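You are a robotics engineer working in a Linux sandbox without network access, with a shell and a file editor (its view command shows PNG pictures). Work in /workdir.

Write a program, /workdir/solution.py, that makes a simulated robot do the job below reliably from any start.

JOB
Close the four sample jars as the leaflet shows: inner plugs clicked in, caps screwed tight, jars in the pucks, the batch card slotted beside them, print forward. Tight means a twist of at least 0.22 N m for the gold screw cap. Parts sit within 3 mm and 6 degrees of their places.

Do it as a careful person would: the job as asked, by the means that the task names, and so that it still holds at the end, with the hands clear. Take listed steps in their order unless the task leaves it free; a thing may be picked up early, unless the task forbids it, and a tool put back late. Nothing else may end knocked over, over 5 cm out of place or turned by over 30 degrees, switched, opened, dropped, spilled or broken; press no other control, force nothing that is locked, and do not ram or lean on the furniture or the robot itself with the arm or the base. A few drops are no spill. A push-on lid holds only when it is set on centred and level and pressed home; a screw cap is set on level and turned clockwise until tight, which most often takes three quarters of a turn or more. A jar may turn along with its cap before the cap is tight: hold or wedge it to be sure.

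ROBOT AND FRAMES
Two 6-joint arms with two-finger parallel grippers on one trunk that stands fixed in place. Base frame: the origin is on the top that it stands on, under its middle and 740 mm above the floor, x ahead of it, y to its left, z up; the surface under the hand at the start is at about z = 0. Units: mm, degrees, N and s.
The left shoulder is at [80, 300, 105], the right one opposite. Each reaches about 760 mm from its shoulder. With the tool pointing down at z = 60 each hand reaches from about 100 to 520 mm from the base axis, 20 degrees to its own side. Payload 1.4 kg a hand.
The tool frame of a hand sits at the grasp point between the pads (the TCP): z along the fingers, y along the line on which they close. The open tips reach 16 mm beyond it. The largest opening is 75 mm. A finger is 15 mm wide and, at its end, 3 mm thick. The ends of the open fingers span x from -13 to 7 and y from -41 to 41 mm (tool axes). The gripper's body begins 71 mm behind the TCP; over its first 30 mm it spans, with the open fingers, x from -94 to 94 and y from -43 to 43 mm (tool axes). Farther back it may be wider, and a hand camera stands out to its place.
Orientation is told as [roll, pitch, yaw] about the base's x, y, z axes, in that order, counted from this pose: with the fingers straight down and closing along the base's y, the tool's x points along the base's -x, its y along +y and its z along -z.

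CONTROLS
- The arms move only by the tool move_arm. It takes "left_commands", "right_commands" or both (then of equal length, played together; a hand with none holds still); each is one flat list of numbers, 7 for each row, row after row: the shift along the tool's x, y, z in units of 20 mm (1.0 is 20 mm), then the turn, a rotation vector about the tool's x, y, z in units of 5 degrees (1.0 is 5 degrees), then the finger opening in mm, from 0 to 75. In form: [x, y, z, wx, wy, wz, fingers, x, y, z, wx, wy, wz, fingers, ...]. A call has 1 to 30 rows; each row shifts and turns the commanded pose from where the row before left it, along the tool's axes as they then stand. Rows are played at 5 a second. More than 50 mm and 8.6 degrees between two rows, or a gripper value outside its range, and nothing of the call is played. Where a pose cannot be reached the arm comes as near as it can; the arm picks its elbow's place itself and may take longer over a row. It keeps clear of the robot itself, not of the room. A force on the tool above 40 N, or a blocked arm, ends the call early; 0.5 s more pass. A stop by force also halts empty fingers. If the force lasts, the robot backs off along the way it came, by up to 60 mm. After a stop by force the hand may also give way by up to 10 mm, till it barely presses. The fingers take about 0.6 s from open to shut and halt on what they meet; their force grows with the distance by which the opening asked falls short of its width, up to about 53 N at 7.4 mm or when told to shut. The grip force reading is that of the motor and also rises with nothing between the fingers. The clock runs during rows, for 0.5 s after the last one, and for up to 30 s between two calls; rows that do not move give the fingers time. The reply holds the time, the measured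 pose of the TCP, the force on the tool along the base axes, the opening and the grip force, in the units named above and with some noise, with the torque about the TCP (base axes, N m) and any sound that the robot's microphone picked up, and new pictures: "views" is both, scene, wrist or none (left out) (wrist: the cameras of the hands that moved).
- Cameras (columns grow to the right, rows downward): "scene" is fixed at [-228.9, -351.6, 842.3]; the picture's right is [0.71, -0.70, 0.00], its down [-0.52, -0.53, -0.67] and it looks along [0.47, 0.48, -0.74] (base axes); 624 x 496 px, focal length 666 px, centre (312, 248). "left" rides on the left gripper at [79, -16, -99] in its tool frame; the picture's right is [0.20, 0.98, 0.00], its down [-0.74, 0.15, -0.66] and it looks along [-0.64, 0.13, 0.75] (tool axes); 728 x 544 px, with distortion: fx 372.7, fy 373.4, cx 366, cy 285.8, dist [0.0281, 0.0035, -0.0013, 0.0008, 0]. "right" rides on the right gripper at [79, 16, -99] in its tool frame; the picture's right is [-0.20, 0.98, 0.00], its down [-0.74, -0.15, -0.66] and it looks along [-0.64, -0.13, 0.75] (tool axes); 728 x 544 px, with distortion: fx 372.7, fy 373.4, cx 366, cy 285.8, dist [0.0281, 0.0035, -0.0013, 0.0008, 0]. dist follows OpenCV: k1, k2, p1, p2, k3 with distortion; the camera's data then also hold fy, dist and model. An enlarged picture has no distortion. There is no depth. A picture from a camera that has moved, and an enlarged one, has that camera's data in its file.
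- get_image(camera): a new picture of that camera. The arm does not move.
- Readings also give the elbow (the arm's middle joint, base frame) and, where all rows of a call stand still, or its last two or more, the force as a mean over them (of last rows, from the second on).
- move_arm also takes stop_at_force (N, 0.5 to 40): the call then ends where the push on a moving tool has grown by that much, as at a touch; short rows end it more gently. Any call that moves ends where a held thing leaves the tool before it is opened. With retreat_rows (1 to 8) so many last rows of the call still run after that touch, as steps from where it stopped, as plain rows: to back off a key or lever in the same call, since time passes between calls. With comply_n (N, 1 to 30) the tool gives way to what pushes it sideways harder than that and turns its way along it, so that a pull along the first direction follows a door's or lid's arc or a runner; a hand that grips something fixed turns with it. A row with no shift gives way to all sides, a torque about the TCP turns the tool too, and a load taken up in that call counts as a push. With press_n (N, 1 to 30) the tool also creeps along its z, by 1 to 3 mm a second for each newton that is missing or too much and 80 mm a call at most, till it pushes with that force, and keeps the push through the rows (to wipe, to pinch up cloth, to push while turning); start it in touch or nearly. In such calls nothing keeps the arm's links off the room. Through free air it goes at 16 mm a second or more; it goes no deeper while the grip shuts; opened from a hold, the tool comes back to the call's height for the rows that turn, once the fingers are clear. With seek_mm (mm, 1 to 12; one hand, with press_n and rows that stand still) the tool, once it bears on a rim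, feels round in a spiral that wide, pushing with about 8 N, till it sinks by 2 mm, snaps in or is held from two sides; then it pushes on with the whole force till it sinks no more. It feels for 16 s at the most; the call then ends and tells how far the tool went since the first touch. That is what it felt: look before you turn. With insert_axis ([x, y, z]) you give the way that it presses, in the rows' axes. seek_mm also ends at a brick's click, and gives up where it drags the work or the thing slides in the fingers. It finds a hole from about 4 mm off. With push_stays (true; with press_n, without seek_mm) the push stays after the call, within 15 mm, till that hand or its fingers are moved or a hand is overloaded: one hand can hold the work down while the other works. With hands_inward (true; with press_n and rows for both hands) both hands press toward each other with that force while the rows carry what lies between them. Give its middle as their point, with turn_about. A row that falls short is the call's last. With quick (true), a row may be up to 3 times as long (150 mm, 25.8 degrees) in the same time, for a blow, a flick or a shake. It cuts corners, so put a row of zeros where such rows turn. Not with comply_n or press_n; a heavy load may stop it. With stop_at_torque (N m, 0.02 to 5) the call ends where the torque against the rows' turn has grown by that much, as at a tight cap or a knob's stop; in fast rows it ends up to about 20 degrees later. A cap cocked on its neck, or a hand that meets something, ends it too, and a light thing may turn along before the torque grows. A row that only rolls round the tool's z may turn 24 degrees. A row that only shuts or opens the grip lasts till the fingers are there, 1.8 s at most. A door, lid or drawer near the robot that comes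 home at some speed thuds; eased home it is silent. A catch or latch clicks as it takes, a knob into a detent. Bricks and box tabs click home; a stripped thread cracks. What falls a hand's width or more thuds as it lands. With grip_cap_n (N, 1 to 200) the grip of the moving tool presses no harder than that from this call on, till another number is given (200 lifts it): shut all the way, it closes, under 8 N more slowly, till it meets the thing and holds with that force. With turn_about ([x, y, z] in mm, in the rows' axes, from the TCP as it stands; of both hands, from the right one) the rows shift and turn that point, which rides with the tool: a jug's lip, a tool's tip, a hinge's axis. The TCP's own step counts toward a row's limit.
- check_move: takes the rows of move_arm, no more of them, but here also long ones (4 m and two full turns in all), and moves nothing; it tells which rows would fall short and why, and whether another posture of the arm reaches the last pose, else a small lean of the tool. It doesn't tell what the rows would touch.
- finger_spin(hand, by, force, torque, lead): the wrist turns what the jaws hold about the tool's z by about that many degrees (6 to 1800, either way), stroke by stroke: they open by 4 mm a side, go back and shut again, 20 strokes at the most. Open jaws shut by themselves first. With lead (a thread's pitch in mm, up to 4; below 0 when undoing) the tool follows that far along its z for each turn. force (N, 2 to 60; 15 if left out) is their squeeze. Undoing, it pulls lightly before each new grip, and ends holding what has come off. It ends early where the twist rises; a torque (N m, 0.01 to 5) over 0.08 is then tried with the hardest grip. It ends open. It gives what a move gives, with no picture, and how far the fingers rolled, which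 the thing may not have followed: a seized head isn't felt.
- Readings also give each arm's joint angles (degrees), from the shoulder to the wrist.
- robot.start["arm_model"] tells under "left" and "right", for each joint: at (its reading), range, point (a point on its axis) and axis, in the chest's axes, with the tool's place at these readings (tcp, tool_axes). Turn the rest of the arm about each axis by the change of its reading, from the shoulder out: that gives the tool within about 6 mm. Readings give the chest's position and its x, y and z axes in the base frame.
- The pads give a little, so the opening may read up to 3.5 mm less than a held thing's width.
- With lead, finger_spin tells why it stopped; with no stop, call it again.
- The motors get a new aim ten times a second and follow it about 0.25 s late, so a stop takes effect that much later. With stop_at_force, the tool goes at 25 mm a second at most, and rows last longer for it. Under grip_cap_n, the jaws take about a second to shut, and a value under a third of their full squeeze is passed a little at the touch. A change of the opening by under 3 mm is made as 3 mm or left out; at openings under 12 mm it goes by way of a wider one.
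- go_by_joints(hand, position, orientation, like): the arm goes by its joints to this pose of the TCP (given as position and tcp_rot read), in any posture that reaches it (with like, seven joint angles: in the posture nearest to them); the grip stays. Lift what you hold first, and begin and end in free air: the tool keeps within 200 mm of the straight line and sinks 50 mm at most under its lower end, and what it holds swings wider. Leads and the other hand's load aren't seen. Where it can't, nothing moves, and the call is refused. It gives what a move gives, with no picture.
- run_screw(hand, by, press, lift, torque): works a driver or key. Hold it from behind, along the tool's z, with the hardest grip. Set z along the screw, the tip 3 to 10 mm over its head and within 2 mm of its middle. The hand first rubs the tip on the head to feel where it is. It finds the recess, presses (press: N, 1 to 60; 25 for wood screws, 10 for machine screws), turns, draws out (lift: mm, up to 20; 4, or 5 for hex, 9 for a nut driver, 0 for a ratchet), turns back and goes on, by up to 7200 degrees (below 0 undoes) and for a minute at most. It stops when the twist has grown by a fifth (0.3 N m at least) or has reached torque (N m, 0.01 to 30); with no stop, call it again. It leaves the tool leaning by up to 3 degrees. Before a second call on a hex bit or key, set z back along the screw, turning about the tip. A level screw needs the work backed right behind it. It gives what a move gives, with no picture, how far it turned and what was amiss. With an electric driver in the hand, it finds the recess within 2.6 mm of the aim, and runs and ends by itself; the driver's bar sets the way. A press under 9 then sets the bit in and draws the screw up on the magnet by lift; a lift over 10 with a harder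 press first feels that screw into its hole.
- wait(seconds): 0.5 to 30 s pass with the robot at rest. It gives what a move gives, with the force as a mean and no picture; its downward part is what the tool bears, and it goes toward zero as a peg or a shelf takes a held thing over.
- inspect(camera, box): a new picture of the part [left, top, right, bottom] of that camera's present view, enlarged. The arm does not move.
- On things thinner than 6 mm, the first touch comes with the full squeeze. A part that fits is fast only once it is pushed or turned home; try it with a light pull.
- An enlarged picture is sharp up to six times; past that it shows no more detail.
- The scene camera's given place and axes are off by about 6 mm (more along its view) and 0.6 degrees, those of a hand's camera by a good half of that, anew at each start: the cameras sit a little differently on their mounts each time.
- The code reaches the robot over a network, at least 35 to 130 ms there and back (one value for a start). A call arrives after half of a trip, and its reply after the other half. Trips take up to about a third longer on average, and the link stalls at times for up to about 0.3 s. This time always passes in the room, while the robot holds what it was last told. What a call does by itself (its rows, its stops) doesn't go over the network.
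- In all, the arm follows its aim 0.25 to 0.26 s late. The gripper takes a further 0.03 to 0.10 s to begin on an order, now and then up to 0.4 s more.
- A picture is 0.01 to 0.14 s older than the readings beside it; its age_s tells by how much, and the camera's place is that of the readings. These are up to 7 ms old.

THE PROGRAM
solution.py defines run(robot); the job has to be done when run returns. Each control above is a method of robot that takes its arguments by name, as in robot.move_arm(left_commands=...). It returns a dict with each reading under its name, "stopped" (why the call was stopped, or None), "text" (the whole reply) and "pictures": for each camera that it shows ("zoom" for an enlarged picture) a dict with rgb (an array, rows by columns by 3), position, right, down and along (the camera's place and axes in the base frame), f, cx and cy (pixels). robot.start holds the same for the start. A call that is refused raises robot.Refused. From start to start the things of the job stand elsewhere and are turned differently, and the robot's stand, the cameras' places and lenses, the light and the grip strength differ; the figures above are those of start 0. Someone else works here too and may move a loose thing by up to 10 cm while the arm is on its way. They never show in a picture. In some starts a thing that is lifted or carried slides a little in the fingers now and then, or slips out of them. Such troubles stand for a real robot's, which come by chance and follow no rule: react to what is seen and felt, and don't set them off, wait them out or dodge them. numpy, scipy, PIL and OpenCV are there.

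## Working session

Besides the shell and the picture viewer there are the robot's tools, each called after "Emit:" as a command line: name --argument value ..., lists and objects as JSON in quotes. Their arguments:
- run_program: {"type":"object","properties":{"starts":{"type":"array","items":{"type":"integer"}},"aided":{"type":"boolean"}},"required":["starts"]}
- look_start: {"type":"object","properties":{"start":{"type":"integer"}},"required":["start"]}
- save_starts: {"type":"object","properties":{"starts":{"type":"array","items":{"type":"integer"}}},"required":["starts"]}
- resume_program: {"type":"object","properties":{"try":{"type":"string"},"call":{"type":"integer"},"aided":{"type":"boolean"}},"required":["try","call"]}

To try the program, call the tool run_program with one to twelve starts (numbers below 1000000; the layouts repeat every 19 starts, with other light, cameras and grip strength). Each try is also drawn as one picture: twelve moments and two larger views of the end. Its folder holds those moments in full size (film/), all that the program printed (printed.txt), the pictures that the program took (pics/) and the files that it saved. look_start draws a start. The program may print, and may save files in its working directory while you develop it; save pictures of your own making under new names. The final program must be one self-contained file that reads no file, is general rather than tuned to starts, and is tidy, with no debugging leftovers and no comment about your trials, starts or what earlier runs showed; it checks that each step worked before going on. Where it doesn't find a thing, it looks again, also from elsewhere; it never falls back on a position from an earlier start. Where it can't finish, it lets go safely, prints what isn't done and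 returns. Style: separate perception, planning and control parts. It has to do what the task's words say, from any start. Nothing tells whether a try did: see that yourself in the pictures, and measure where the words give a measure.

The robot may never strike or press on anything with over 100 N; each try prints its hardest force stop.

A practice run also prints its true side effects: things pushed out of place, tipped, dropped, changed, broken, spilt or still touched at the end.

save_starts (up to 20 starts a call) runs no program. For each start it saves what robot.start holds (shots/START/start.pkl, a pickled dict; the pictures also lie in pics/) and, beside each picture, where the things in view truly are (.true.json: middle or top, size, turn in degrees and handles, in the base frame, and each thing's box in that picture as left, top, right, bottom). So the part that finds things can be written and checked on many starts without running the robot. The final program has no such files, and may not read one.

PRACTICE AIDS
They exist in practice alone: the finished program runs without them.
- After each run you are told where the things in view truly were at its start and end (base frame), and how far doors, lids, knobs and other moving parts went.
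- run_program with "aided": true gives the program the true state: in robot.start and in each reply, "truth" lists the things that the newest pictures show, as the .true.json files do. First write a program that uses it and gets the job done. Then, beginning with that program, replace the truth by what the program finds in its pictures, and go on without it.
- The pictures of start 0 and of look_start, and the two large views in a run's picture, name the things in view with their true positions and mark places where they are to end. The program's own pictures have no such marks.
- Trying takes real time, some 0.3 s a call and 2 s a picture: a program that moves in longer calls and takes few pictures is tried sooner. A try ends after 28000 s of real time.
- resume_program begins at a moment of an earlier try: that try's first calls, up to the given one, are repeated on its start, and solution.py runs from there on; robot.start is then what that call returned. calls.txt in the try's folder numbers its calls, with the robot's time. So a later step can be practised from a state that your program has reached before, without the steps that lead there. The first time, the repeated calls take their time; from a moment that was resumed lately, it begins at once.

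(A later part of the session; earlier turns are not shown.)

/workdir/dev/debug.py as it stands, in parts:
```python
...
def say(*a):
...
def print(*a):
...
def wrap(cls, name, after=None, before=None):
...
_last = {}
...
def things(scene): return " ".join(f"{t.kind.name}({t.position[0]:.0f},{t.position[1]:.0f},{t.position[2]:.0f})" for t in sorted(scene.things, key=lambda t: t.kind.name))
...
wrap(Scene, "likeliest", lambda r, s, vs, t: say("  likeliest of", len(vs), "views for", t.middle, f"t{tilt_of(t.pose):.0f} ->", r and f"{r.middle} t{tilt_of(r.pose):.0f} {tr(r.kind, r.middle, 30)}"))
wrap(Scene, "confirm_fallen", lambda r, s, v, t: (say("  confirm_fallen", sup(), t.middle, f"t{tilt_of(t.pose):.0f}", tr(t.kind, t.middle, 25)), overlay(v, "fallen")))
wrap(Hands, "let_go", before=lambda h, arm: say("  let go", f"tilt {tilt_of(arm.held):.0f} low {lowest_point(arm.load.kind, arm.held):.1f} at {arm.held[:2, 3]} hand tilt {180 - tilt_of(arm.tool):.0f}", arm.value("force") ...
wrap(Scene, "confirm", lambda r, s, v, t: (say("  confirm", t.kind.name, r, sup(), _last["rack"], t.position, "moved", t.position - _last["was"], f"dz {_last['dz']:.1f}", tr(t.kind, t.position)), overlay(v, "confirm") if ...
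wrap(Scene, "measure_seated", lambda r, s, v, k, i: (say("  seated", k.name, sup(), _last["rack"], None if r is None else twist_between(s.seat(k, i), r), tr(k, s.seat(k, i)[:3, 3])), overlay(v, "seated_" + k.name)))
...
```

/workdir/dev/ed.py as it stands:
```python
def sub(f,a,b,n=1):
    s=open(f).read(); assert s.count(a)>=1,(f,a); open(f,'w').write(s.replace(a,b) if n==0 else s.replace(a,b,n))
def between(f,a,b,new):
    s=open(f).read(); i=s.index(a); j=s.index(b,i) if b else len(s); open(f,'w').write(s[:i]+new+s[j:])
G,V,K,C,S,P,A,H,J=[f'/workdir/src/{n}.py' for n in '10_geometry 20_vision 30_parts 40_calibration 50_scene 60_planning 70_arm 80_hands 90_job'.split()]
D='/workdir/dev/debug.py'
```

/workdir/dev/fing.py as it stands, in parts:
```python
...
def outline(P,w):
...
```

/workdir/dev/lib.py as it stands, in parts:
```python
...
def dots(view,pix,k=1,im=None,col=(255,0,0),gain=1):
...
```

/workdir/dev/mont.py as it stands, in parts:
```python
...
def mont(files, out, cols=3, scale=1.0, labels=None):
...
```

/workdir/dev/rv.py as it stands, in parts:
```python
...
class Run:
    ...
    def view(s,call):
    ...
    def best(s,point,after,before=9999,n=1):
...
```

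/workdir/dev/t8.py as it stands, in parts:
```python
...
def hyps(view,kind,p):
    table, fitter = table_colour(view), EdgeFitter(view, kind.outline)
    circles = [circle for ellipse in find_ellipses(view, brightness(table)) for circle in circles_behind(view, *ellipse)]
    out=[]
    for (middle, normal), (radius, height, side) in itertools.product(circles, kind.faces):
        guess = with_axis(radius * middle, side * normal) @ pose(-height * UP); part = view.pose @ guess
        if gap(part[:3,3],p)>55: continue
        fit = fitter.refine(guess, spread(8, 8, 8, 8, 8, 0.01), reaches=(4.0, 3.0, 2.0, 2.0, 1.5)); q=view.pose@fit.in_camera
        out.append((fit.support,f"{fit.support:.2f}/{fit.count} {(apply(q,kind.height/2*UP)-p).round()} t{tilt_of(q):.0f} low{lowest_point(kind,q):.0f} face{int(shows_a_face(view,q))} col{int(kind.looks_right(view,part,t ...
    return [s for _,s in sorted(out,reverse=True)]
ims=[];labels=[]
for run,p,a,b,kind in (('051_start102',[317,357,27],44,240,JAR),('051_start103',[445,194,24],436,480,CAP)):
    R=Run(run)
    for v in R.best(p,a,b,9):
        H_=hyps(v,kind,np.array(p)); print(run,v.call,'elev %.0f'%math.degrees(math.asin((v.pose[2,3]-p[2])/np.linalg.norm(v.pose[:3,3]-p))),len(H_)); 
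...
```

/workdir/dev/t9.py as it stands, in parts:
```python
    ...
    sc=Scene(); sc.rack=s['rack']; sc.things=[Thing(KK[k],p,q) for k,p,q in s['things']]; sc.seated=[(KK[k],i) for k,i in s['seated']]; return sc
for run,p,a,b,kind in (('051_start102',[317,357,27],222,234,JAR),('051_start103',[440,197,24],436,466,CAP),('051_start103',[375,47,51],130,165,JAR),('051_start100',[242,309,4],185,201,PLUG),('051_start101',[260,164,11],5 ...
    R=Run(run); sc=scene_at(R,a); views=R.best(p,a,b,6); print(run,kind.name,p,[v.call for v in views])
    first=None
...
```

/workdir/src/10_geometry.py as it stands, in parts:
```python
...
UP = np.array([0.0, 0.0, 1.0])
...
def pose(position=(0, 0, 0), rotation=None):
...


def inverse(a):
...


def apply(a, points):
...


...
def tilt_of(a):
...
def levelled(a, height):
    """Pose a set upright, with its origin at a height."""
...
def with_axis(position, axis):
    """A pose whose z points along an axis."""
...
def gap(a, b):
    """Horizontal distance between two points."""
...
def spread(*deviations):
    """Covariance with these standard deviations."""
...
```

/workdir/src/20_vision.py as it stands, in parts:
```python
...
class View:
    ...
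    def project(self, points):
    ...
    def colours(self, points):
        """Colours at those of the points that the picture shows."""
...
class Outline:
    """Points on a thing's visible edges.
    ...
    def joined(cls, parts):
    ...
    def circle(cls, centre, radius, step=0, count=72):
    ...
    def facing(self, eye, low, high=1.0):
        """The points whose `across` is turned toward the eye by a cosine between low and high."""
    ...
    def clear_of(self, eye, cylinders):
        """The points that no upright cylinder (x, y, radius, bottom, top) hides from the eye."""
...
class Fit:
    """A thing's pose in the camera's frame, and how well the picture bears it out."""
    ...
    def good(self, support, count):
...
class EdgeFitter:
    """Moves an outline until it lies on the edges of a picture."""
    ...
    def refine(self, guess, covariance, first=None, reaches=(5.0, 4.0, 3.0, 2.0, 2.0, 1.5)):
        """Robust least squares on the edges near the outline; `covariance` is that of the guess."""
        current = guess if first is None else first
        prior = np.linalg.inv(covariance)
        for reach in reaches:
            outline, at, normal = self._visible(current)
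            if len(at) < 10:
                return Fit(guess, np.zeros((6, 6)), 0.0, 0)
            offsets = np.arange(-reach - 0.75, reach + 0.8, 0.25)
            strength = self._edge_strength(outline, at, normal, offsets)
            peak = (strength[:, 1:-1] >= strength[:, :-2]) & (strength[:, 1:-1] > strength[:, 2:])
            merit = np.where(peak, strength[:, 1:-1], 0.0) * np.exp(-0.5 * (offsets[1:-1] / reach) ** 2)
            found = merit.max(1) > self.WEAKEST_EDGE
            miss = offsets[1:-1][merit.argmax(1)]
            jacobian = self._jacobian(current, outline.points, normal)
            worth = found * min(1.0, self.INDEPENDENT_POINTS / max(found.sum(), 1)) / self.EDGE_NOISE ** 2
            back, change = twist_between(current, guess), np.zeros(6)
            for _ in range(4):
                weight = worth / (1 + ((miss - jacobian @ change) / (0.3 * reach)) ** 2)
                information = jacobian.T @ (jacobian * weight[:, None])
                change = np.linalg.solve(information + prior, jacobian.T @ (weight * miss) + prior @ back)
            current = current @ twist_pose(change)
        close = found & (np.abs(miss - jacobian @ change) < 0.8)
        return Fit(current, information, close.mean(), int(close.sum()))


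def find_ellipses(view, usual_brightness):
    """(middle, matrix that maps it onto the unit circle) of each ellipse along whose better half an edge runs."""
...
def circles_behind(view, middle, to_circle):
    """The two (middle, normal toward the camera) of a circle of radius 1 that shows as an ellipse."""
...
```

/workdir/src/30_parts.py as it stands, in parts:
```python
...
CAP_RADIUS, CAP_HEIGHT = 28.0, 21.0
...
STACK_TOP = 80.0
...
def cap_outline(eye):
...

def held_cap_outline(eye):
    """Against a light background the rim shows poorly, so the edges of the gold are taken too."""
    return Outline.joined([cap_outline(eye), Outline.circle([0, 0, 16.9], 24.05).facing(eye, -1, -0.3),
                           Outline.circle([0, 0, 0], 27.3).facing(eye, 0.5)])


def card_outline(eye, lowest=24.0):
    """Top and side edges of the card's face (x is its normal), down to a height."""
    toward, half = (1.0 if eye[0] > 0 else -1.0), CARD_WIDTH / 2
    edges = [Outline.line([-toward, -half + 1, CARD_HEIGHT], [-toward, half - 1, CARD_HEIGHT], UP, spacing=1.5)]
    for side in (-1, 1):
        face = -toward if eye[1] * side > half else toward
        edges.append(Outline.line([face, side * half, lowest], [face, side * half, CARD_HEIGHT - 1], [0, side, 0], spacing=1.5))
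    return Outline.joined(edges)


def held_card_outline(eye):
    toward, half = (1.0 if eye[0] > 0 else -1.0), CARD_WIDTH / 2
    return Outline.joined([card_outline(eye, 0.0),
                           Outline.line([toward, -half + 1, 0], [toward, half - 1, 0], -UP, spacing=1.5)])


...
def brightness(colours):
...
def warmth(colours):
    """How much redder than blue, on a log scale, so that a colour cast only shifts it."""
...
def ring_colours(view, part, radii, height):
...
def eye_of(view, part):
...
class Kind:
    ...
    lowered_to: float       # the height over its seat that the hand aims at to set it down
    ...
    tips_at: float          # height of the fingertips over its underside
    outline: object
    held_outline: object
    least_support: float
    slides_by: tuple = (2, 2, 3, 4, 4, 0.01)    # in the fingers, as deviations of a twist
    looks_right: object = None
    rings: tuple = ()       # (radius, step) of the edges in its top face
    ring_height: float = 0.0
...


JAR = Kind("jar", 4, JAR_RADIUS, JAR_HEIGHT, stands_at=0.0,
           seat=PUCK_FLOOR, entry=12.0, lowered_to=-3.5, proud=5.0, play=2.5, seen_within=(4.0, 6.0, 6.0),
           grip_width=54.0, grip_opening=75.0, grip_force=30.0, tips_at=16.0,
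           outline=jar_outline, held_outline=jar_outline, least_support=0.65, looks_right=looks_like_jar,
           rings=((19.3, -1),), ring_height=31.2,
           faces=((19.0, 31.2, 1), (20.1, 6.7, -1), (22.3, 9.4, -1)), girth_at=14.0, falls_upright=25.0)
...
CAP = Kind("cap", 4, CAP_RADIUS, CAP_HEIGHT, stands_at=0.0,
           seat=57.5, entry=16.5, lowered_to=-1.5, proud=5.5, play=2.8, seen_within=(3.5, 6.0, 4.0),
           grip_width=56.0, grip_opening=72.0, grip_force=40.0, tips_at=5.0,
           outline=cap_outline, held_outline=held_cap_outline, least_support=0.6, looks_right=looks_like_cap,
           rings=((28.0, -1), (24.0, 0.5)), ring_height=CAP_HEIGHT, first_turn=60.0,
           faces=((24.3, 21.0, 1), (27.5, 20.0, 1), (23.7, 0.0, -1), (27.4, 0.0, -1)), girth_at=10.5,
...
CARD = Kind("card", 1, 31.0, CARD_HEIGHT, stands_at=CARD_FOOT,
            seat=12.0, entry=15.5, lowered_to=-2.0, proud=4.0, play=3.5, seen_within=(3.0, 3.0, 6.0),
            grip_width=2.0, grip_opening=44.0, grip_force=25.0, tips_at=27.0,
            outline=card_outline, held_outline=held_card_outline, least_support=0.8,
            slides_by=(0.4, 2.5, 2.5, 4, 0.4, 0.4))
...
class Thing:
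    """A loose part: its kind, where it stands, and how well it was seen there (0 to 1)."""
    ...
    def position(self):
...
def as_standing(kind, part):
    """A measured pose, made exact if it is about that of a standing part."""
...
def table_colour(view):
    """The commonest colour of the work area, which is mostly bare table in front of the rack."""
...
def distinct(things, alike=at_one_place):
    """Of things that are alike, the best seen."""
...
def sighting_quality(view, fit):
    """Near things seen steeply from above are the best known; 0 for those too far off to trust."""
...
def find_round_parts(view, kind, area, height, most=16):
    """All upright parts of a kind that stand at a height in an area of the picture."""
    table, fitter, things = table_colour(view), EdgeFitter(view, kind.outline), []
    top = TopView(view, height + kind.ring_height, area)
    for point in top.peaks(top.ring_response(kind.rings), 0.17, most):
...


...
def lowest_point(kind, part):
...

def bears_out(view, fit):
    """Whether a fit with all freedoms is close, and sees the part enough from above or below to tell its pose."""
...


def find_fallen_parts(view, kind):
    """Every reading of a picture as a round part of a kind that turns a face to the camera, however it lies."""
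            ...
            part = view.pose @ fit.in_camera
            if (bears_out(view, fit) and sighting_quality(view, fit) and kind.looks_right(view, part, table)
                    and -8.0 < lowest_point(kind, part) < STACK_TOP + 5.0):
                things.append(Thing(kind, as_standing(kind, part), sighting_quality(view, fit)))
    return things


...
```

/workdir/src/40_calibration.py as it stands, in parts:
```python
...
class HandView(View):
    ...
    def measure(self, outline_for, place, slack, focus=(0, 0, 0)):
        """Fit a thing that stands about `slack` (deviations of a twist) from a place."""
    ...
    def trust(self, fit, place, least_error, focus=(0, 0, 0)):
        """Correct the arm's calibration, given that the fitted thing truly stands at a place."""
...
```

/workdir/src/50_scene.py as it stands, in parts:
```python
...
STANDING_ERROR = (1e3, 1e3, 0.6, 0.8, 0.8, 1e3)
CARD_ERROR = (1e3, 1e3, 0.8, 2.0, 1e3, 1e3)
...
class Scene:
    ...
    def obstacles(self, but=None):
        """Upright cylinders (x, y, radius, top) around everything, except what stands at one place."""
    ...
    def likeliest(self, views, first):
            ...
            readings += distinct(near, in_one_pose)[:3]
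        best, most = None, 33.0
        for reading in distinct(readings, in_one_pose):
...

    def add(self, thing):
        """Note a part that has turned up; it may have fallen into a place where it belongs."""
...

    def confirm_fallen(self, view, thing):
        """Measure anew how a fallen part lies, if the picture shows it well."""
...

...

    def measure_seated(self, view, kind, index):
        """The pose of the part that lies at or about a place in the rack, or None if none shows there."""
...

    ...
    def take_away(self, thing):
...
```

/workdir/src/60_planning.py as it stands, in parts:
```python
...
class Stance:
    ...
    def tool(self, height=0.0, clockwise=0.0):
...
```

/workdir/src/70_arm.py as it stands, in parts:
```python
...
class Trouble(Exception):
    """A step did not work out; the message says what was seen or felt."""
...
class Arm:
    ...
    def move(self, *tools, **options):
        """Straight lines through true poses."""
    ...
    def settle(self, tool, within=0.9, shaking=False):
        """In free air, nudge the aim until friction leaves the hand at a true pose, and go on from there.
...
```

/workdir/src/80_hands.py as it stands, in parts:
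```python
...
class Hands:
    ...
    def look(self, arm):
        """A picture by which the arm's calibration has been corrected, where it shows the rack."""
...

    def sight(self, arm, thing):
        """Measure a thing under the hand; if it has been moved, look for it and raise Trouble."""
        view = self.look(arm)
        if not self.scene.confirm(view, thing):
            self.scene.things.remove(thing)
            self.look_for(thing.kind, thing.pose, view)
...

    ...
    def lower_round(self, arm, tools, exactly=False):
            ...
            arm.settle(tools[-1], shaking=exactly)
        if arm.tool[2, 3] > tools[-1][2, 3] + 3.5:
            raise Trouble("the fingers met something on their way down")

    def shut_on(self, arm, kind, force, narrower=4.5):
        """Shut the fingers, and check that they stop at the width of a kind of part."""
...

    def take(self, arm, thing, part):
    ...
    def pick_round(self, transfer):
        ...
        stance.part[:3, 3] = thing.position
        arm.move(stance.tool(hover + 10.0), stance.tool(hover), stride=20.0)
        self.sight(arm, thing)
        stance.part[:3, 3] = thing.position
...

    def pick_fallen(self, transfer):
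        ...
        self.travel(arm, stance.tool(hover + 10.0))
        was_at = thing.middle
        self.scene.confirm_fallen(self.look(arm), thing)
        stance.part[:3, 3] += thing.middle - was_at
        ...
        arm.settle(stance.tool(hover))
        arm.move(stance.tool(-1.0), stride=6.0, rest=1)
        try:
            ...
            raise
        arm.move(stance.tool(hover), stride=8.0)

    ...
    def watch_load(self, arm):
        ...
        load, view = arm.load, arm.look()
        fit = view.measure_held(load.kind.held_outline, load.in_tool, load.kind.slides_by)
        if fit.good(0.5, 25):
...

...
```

```bash
cd /workdir/dev; python3 - <<'EOF'
s=open('t8.py').read()
s=s.replace("face{int(shows_a_face(view,q))}","bear{int(bears_out(view,fit))}")
s=s.replace("(('051_start102',[317,357,27],44,240,JAR),('051_start103',[445,194,24],436,480,CAP))","(('052_start106',[332,-285,27],562,583,CAP),('052_start107',[273,170,28],764,785,CAP),('052_start103',[440,197,24],502,522,CAP))").replace("R.best(p,a,b,9)","R.best(p,a,b,6)")
open('t8.py','w').write(s)
EOF
python3 t8.py
```

```text
052_start106 570 elev 64 0
052_start106 567 elev 67 0
052_start106 573 elev 64 24
       0.57/78 [  8. -13. -13.] t144 low-11 bear0 col00 sq0.47
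       0.57/77 [ 4. -4. -4.] t36 low-2 bear0 col11 sq0.47
       0.56/76 [ 6. -9. -8.] t29 low-3 bear0 col11 sq0.46
052_start106 579 elev 46 32
       0.77/105 [ 2. -5.  4.] t87 low3 bear0 col11 sq0.64
       0.73/99 [-12. -14.  22.] t88 low21 bear0 col11 sq0.62
       0.69/94 [ 10. -12.  -3.] t62 low-6 bear0 col11 sq0.57
052_start106 576 elev 46 8
       0.57/78 [-14.   2.  16.] t59 low14 bear0 col11 sq0.48
       0.57/77 [-6. -1.  7.] t61 low5 bear0 col11 sq0.47
       0.47/64 [-12. -15.  21.] t86 low20 bear0 col11 sq0.39
052_start106 582 elev 46 35
       0.79/108 [ 4. -3.  0.] t88 low-1 bear1 col11 sq0.66
       0.71/96 [ 11. -16. -10.] t167 low1 bear0 col00 sq0.58
       0.68/93 [ 6. -8. -4.] t165 low6 bear0 col00 sq0.56
052_start107 775 elev 61 32
       0.75/102 [ 1. -9. -4.] t93 low-4 bear0 col11 sq0.62
       0.74/101 [ 1. -7.  0.] t94 low-1 bear0 col11 sq0.61
       0.72/98 [ 1. -8. -1.] t94 low-2 bear0 col11 sq0.59
052_start107 784 elev 48 24
       0.76/103 [ 1. -6.  1.] t90 low1 bear0 col00 sq0.63
       0.74/100 [ 1. -6.  1.] t90 low1 bear0 col00 sq0.61
       0.73/99 [ 1. -6.  1.] t90 low1 bear0 col00 sq0.61
052_start107 769 elev 66 0
052_start107 772 elev 62 8
       0.54/74 [ -8. -13.  21.] t54 low21 bear0 col11 sq0.46
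       0.52/71 [ 2. -5.  1.] t54 low0 bear0 col11 sq0.43
       0.47/64 [-9.  4. 25.] t83 low24 bear0 col11 sq0.40
052_start107 778 elev 47 19
       0.76/103 [ 5. -7. -4.] t88 low-4 bear0 col11 sq0.62
       0.74/100 [ 5. -8. -5.] t88 low-5 bear0 col11 sq0.61
       0.60/82 [-14.  -1.  16.] t86 low16 bear0 col11 sq0.50
052_start107 781 elev 45 24
       0.75/102 [ 8. -3. -6.] t90 low-5 bear0 col00 sq0.61
       0.75/102 [ 8. -3. -5.] t90 low-4 bear0 col00 sq0.61
       0.72/98 [-17. -13.  22.] t91 low23 bear0 col11 sq0.61
052_start103 509 elev 55 0
052_start103 512 elev 52 22
       0.65/89 [-33. -42. -67.] t4 low-55 bear0 col00 sq0.50
       0.63/86 [-34. -41. -65.] t4 low-54 bear0 col00 sq0.48
       0.62/84 [-36. -37. -62.] t173 low-52 bear0 col00 sq0.48
052_start103 506 elev 53 47
       0.68/93 [ -5.  11. -64.] t63 low-69 bear0 col00 sq0.52
       0.68/92 [-10.  12. -68.] t175 low-57 bear0 col00 sq0.52
       0.68/92 [ -5.  11. -64.] t63 low-69 bear0 col00 sq0.51
052_start103 518 elev 39 39
       0.76/102 [1. 2. 0.] t145 low-0 bear0 col11 sq0.60
       0.76/102 [ 1.  2. -0.] t145 low-1 bear0 col11 sq0.60
       0.74/100 [21.  0.  7.] t116 low2 bear0 col00 sq0.58
052_start103 521 elev 39 1
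       0.46/63 [-59.  -5.   4.] t79 low-1 bear0 col00 sq0.37
052_start103 515 elev 36 27
       0.61/83 [-6.  7. -9.] t178 low3 bear0 col00 sq0.48
       0.60/81 [16.  4. -8.] t106 low-13 bear0 col00 sq0.46
       0.59/79 [16.  4. -7.] t106 low-12 bear0 col00 sq0.45
```

View /workdir/v/a.png

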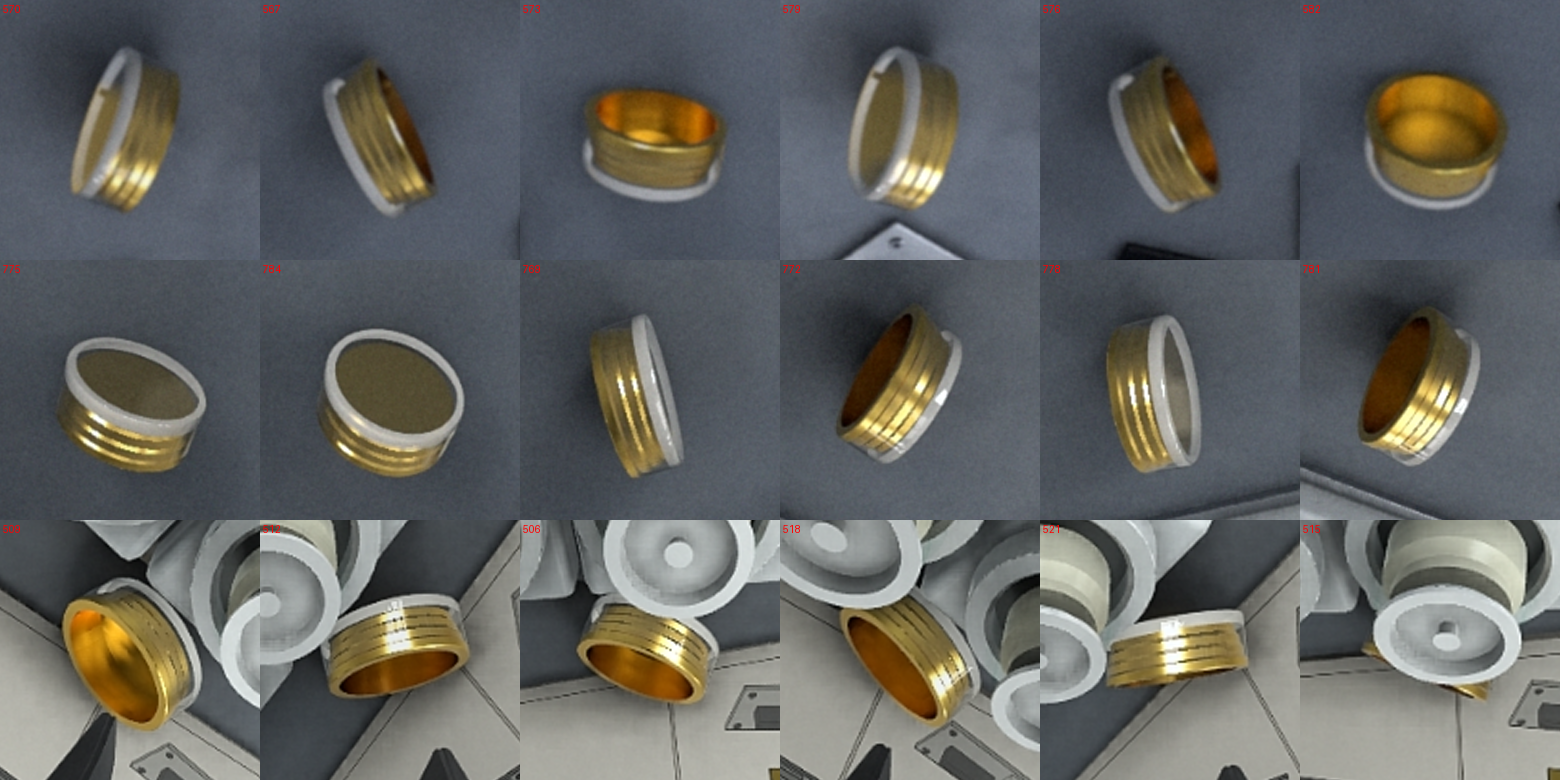

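```bash
cd /workdir/dev; cat > t10.py <<'EOF'
exec(open('t8.py').read().split("ims=[]")[0])
R=Run('052_start107'); view=R.view(784); kind=CAP; p=np.array([273,170,28])
table, fitter = table_colour(view), EdgeFitter(view, kind.outline); print(table)
circles = [circle for ellipse in find_ellipses(view, brightness(table)) for circle in circles_behind(view, *ellipse)]
out=[]
for (middle, normal), (radius, height, side) in itertools.product(circles, kind.faces):
    guess = with_axis(radius * middle, side * normal) @ pose(-height * UP); part = view.pose @ guess
    if gap(part[:3,3],p)>55: continue
    fit = fitter.refine(guess, spread(8, 8, 8, 8, 8, 0.01), reaches=(4.0, 3.0, 2.0, 2.0, 1.5)); out.append((fit.support,len(out),fit))
ims=[]
for s,_,fit in sorted(out,reverse=True)[:8]:
    part=view.pose@fit.in_camera; eye=eye_of(view,part)
    w=lambda c: round(float(np.median(warmth(c))-warmth(table)),2)
    wall = Outline.circle([0, 0, 0], CAP_RADIUS).facing(eye, 0.4).points
    side = view.colours(apply(part, np.concatenate([wall + z * UP for z in (5, 8, 11)])))
    print(round(s,2),eye.round(),(apply(part,10.5*UP)-p).round(),tilt_of(part),w(ring_colours(view, part, (10, 16, 21), 18.0)),w(side),w(ring_colours(view, part, (25.8,), CAP_HEIGHT)),w(ring_colours(view, part, (25.6,), 0.0)))
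    o=kind.outline(eye); im=dots(view,view.project(apply(part,o.points)),4); c=(view.project(p.astype(float))*4).astype(int); ims.append(im[c[1]-220:c[1]+220,c[0]-220:c[0]+220])
mont(ims,'/workdir/v/a.png',4,1)
EOF
python3 t10.py
```

```text
[75.91 81.95 89.5 ]
0.76 [ 181.  -57. -165.] [ 1. -6.  1.] 90.19105455053243 0.6 0.73 0.6 0.16
0.74 [ 183.  -49. -165.] [ 1. -6.  1.] 90.14779537733455 0.59 0.73 0.61 0.16
0.73 [ 187.  -35. -165.] [ 1. -6.  1.] 90.10696334772723 0.6 0.74 0.61 0.17
0.72 [ 202.  -37. -162.] [  1. -13.  -5.] 87.14294528984311 0.6 0.71 0.6 0.2
0.68 [191.  50. 173.] [ 1. -5.  3.] 93.22412762231814 0.6 0.77 0.16 0.58
0.68 [195.  35. 173.] [ 1. -5.  3.] 93.17989663932886 0.6 0.77 0.17 0.58
0.63 [189.  58. 173.] [ 1. -5.  3.] 93.19535967861151 0.6 0.78 0.17 0.57
0.62 [198. -28. 168.] [ 3.  7. -6.] 16.084040652037093 0.6 0.0 0.17 0.01
```

View /workdir/v/a.png

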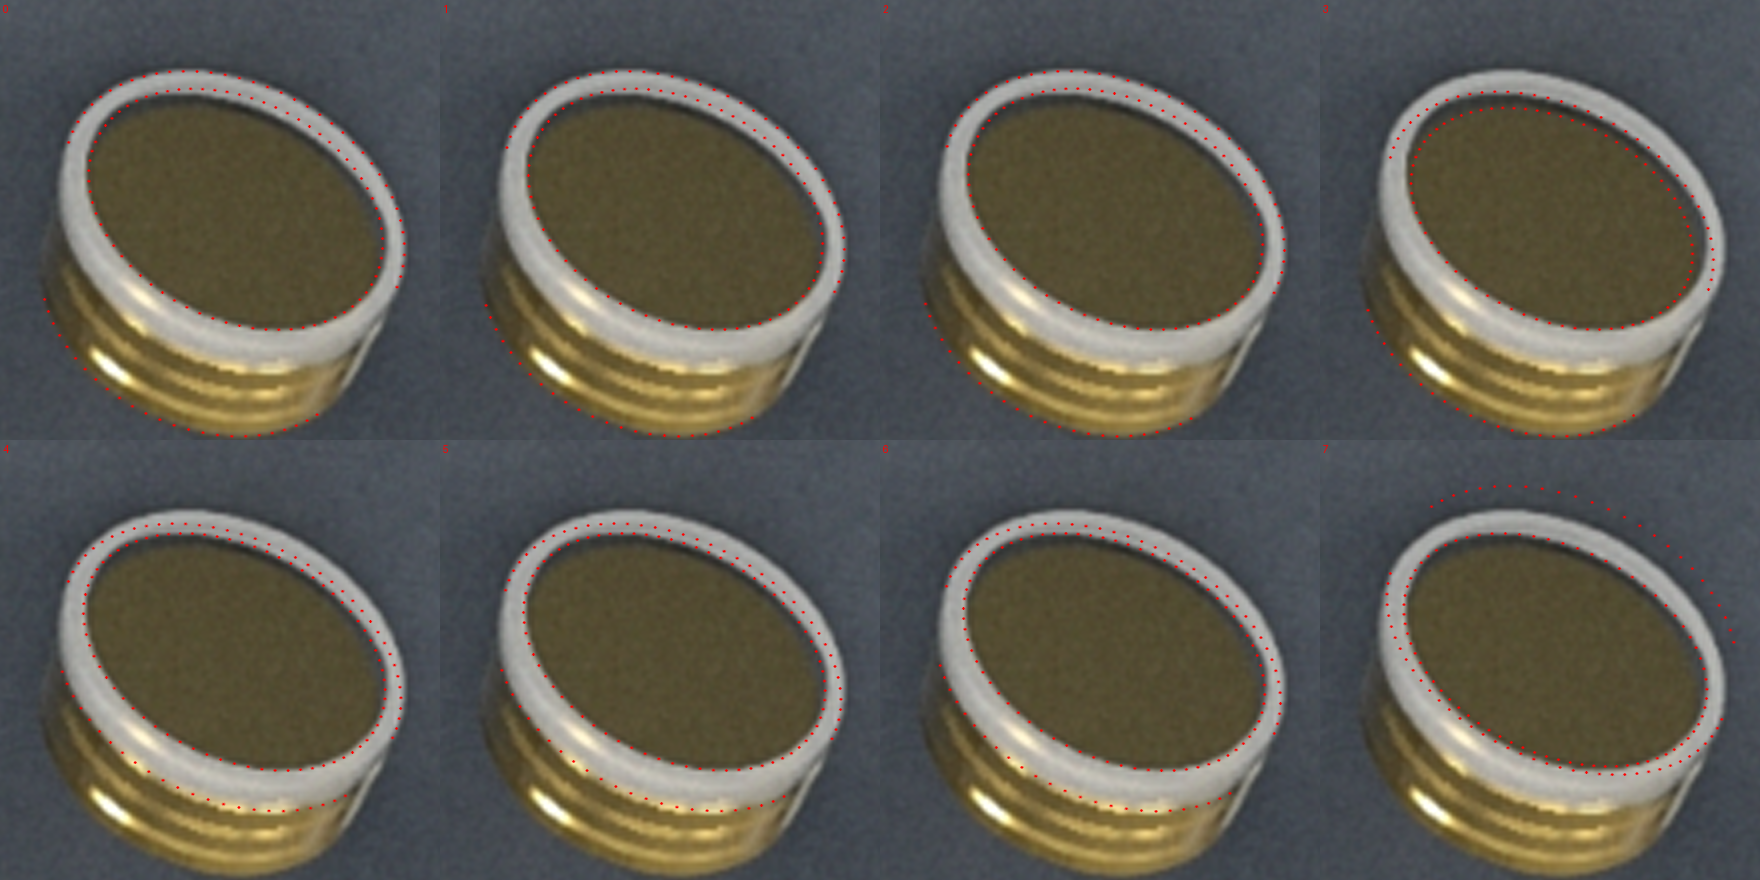

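```bash
cd /workdir/dev; cat > e1.py <<'EOF'
from ed import *
between(K,"def held_cap_outline","def card_outline",'''def full_cap_outline(eye):
    """Against a light background or at a slant the rim shows poorly, so the edges of the gold are taken too."""
    gold = [Outline.circle([0, 0, 16.9], 24.05).facing(eye, -1, -0.3), Outline.circle([0, 0, 0], 27.3).facing(eye, 0.5)]
    return Outline.joined([cap_outline(eye), *(gold if eye[2] > 0 else [])])


''')
sub(K,"def held_card_outline","def full_card_outline")
sub(K,"held_outline=held_ca","held_outline=full_ca",0)
sub(K,"    outline: object\n    held_outline: object\n","    outline: object         # as it stands\n    full_outline: object    # as it is held or has fallen\n")
sub(K,"held_outline=","full_outline=",0)
sub(H,"load.kind.held_outline","load.kind.full_outline")
between(K,"def bears_out","def find_fallen_parts",'''def bears_out(view, kind, fit, table):
    """Whether a fit with all freedoms is close, sees enough of a face to tell the pose, and has the right colours."""
    part = view.pose @ fit.in_camera
    eye = eye_of(view, part)
    return fit.good(0.72, 70) and abs(eye[2]) > 0.25 * np.linalg.norm(eye) and kind.looks_right(view, part, table)


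''')
sub(K,'''    table, fitter, things = table_colour(view), EdgeFitter(view, kind.outline), []
    circles =''','''    table, fitter, things = table_colour(view), EdgeFitter(view, kind.full_outline), []
    circles =''')
between(K,"            if (bears_out(view, fit) and","                things.append(Thing(kind, as_standing",'''            if (bears_out(view, kind, fit, table) and sighting_quality(view, fit)
                    and -8.0 < lowest_point(kind, part) < STACK_TOP + 5.0):
''')
sub(V,'''    support: float
    count: int

''','''    count: int              # of the outline's points, those that lie on an edge
    shown: int              # and those that the picture shows

    @property
    def support(self):
        return self.count / max(self.shown, 1)

''')
sub(V,"return Fit(guess, np.zeros((6, 6)), 0.0, 0)","return Fit(guess, np.zeros((6, 6)), 0, len(at))")
sub(V,"return Fit(current, information, close.mean(), int(close.sum()))","return Fit(current, information, int(close.sum()), len(close))")
between(S,"        best, most = None, 33.0","    def add(",'''        best, most = None, 36.0
        for reading in distinct(readings, in_one_pose):
            fits = [(view, fit) for view in views if (fit := self.measure_fallen(view, reading))]
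            evidence = sum(fit.count - 0.65 * fit.shown for _, fit in fits)
            if evidence > most:
                view, fit = max(fits, key=lambda each: each[1].count)
                best, most = Thing(kind, as_standing(kind, view.pose @ fit.in_camera), reading.quality), evidence
        return best

''')
between(S,"    def confirm_fallen","    def measure_seated",'''    @staticmethod
    def measure_fallen(view, thing):
        """The fit of a part that lies anyhow, if the picture shows it well."""
        fit = view.measure(thing.kind.full_outline, thing.pose, (2, 2, 2, 2, 2, 0.01))
        return fit if bears_out(view, thing.kind, fit, table_colour(view)) else None

    def confirm(self, view, thing, may_be_hidden=False):
        """Measure a standing thing from close by; tells whether it is still about where it was."""
        kind, height = thing.kind, thing.position[2]
        in_front = [(*apply(inverse(thing.pose), [x, y, 0.0])[:2], radius, -height, top - height)
                    for x, y, radius, top in self.obstacles(but=thing.position) if top > height + kind.height + 10.0]
        slack = (3, 3, 0.3, 0.2, 1.5, 4) if kind is CARD else (3, 3, 0.3, 0.2, 0.2, 0.01)
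        fit = view.measure(lambda eye: kind.outline(eye).clear_of(eye, in_front), thing.pose, slack)
        if not fit.good(kind.least_support - 0.1, 30) or abs((view.pose @ fit.in_camera)[2, 3] - height) > 6.0:
            return may_be_hidden and fit.shown < 50
        view.trust(fit, levelled(view.pose @ fit.in_camera, height), CARD_ERROR if kind is CARD else STANDING_ERROR)
        thing.pose = levelled(view.pose @ fit.in_camera, height)
        return True

''')
sub(H,"    def sight(self, arm, thing):","    def sight(self, arm, thing, may_be_hidden=False):")
sub(H,'''        if not self.scene.confirm(view, thing):
            self.scene.things.remove(thing)''','''        if not self.scene.confirm(view, thing, may_be_hidden):
            self.scene.take_away(thing)''')
sub(H,'''        arm.move(stance.tool(hover + 10.0), stance.tool(hover), stride=20.0)
        self.sight(arm, thing)''','''        arm.move(stance.tool(hover + 10.0), stance.tool(hover), stride=20.0)
        self.sight(arm, thing, may_be_hidden=True)''')
between(H,"        was_at = thing.middle\n","        arm.move(stance.tool(hover), stride=8.0)",'''        view, was_at = self.look(arm), thing.middle
        if fit := self.scene.measure_fallen(view, thing):
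            thing.pose = view.pose @ fit.in_camera
            stance.part[:3, 3] += thing.middle - was_at
        arm.move(stance.tool(hover), stride=20.0)
        arm.settle(stance.tool(hover))
        try:
            arm.move(stance.tool(-1.0), stride=5.0, rest=1, stop_at_force=12.0)
            self.check_got_down(arm, stance.tool(2.0))
            self.take(arm, thing, thing.pose)
        except Trouble:
            self.scene.things.remove(thing)
            arm.lost = thing.kind
            raise
''')
between(H,"        if arm.tool[2, 3] > tools[-1][2, 3] + 3.5:","    def shut_on",'''        self.check_got_down(arm, tools[-1])

    @staticmethod
    def check_got_down(arm, tool):
        if arm.tool[2, 3] > tool[2, 3] + 3.5:
            raise Trouble("the fingers met something on their way down")

''')
sub(H,"arm.move(stance.tool(-1.0), stride=5.0, rest=1, stop_at_force=12.0)","arm.move(stance.tool(-1.0), stride=6.0, rest=1)")
s=open(D).read()
i=s.index('wrap(Scene, "confirm_fallen"'); j=s.index('\n',i); s=s[:i]+s[j+1:]
s=s.replace('lambda r, s, v, t: (say("  confirm", t.kind.name','lambda r, s, v, t, *a: (say("  confirm", t.kind.name').replace('before=lambda s, v, t: _last.update(was','before=lambda s, v, t, *a: _last.update(was')
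open(D,'w').write(s)
s=open('t9.py').read()
s=s.replace("for run,p,a,b,kind in (","for run,p,a,b,kind in (('052_start106',[332,-285,27],562,583,CAP),('052_start107',[273,170,28],764,785,CAP),('052_start103',[440,197,24],502,522,CAP),")
open('t9.py','w').write(s)
EOF
python3 e1.py; python3 t9.py
```

```text
052_start106 cap [332, -285, 27] [570, 567, 573, 579, 576, 582]
    570 1.4s []
    567 1.8s []
    573 2.0s []
    579 2.2s []
    576 2.9s []
    582 1.6s ['[ 336. -288.   27.]t88q0.66']
  -> (array([ 335.51, -286.42,   27.06]), 87.03010334063552) 8.6s
052_start107 cap [273, 170, 28] [775, 784, 769, 772, 778, 781]
    775 1.6s []
    784 1.1s []
    769 2.5s []
    772 2.7s []
    778 2.0s ['[275. 164.  28.]t89q0.72']
    781 1.6s []
  -> (array([274.59, 164.4 ,  28.25]), 89.29459345398475) 14.3s
052_start103 cap [440, 197, 24] [509, 512, 506, 518, 521, 515]
    509 1.6s []
    512 1.4s []
    506 1.8s []
    518 2.0s ['[441. 199.  24.]t145q0.60']
    521 1.4s []
    515 2.1s []
  -> (array([441.08, 199.36,  24.67]), 145.46512936626627) 11.2s
051_start102 jar [317, 357, 27] [229, 226, 232, 223]
    229 1.8s ['[316. 356.  28.]t90q0.79']
    226 2.5s ['[316. 356.  27.]t90q0.81']
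    232 2.0s []
    223 3.0s []
  -> (array([316.3 , 355.57,  27.28]), 89.91173600189069) 8.7s
051_start103 cap [440, 197, 24] [458, 461, 464, 446, 449, 443]
    458 1.5s []
    461 1.7s ['[439. 198.  25.]t146q0.74']
    464 0.8s ['[439. 198.  24.]t147q0.85']
    446 0.7s []
    449 1.0s ['[440. 197.  24.]t147q0.77']
    443 0.9s []
  -> (array([438.98, 197.52,  23.79]), 146.57511636568293) 7.7s
051_start103 jar [375, 47, 51] [162, 163, 142, 135, 158, 138]
    162 1.1s ['[369.  55.  64.]t148q0.69']
    163 1.5s ['[371.  49.  56.]t158q0.74']
    142 1.9s ['[375.  46.  61.]t169q0.88']
    135 1.5s ['[371.  49.  58.]t153q0.71']
    158 2.0s ['[375.  46.  51.]t0q0.75']
    138 1.8s []
  -> (array([375.27,  45.71,  51.02]), 0.29467755710521115) 16.1s
051_start100 plug [242, 309, 4] [197, 191, 194, 200]
    197 3.0s ['[243. 309.   4.]t0q0.84']
    191 3.5s ['[242. 309.   4.]t0q0.83']
    194 1.7s ['[242. 308.   4.]t0q0.83']
    200 3.2s ['[243. 309.   3.]t0q0.81', '[393. 379.  90.]t169q0.60']
  -> (array([242.6 , 309.13,   3.5 ]), 0.0) 10.8s
051_start101 cap [260, 164, 11] [535, 532]
    535 1.2s ['[262. 164.  10.]t0q0.74']
    532 1.5s ['[262. 164.  10.]t0q0.76']
  -> None 3.0s
051_start102 jar [255, -78, 40] [325, 290, 286, 321, 301, 318]
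    325 0.9s []
    290 1.4s []
    286 0.9s []
    321 0.7s []
    301 1.2s []
    318 1.7s []
051_start103 cap [365, 40, 75] [824, 817, 820, 813]
    824 1.7s []
    817 1.5s []
    820 2.1s []
    813 1.1s []
```

```bash
cd /workdir; ls; cat build.sh; wc -l src/*
```

```text
build.sh
dev
pics
runs
shots
solution.py
src
src_old1
src_old2
src_old3
src_old4
src_old5
src_old6
start0
v
#!/bin/sh
# usage: sh build.sh [extra files appended for experiments]
cd /workdir && cat src/*.py "$@" > solution.py && python3 -c "import ast;ast.parse(open('solution.py').read())" && wc -l solution.py
   190 src/10_geometry.py
   226 src/20_vision.py
   479 src/30_parts.py
   128 src/40_calibration.py
   163 src/50_scene.py
   334 src/60_planning.py
   191 src/70_arm.py
   351 src/80_hands.py
   253 src/90_job.py
  2315 total
```

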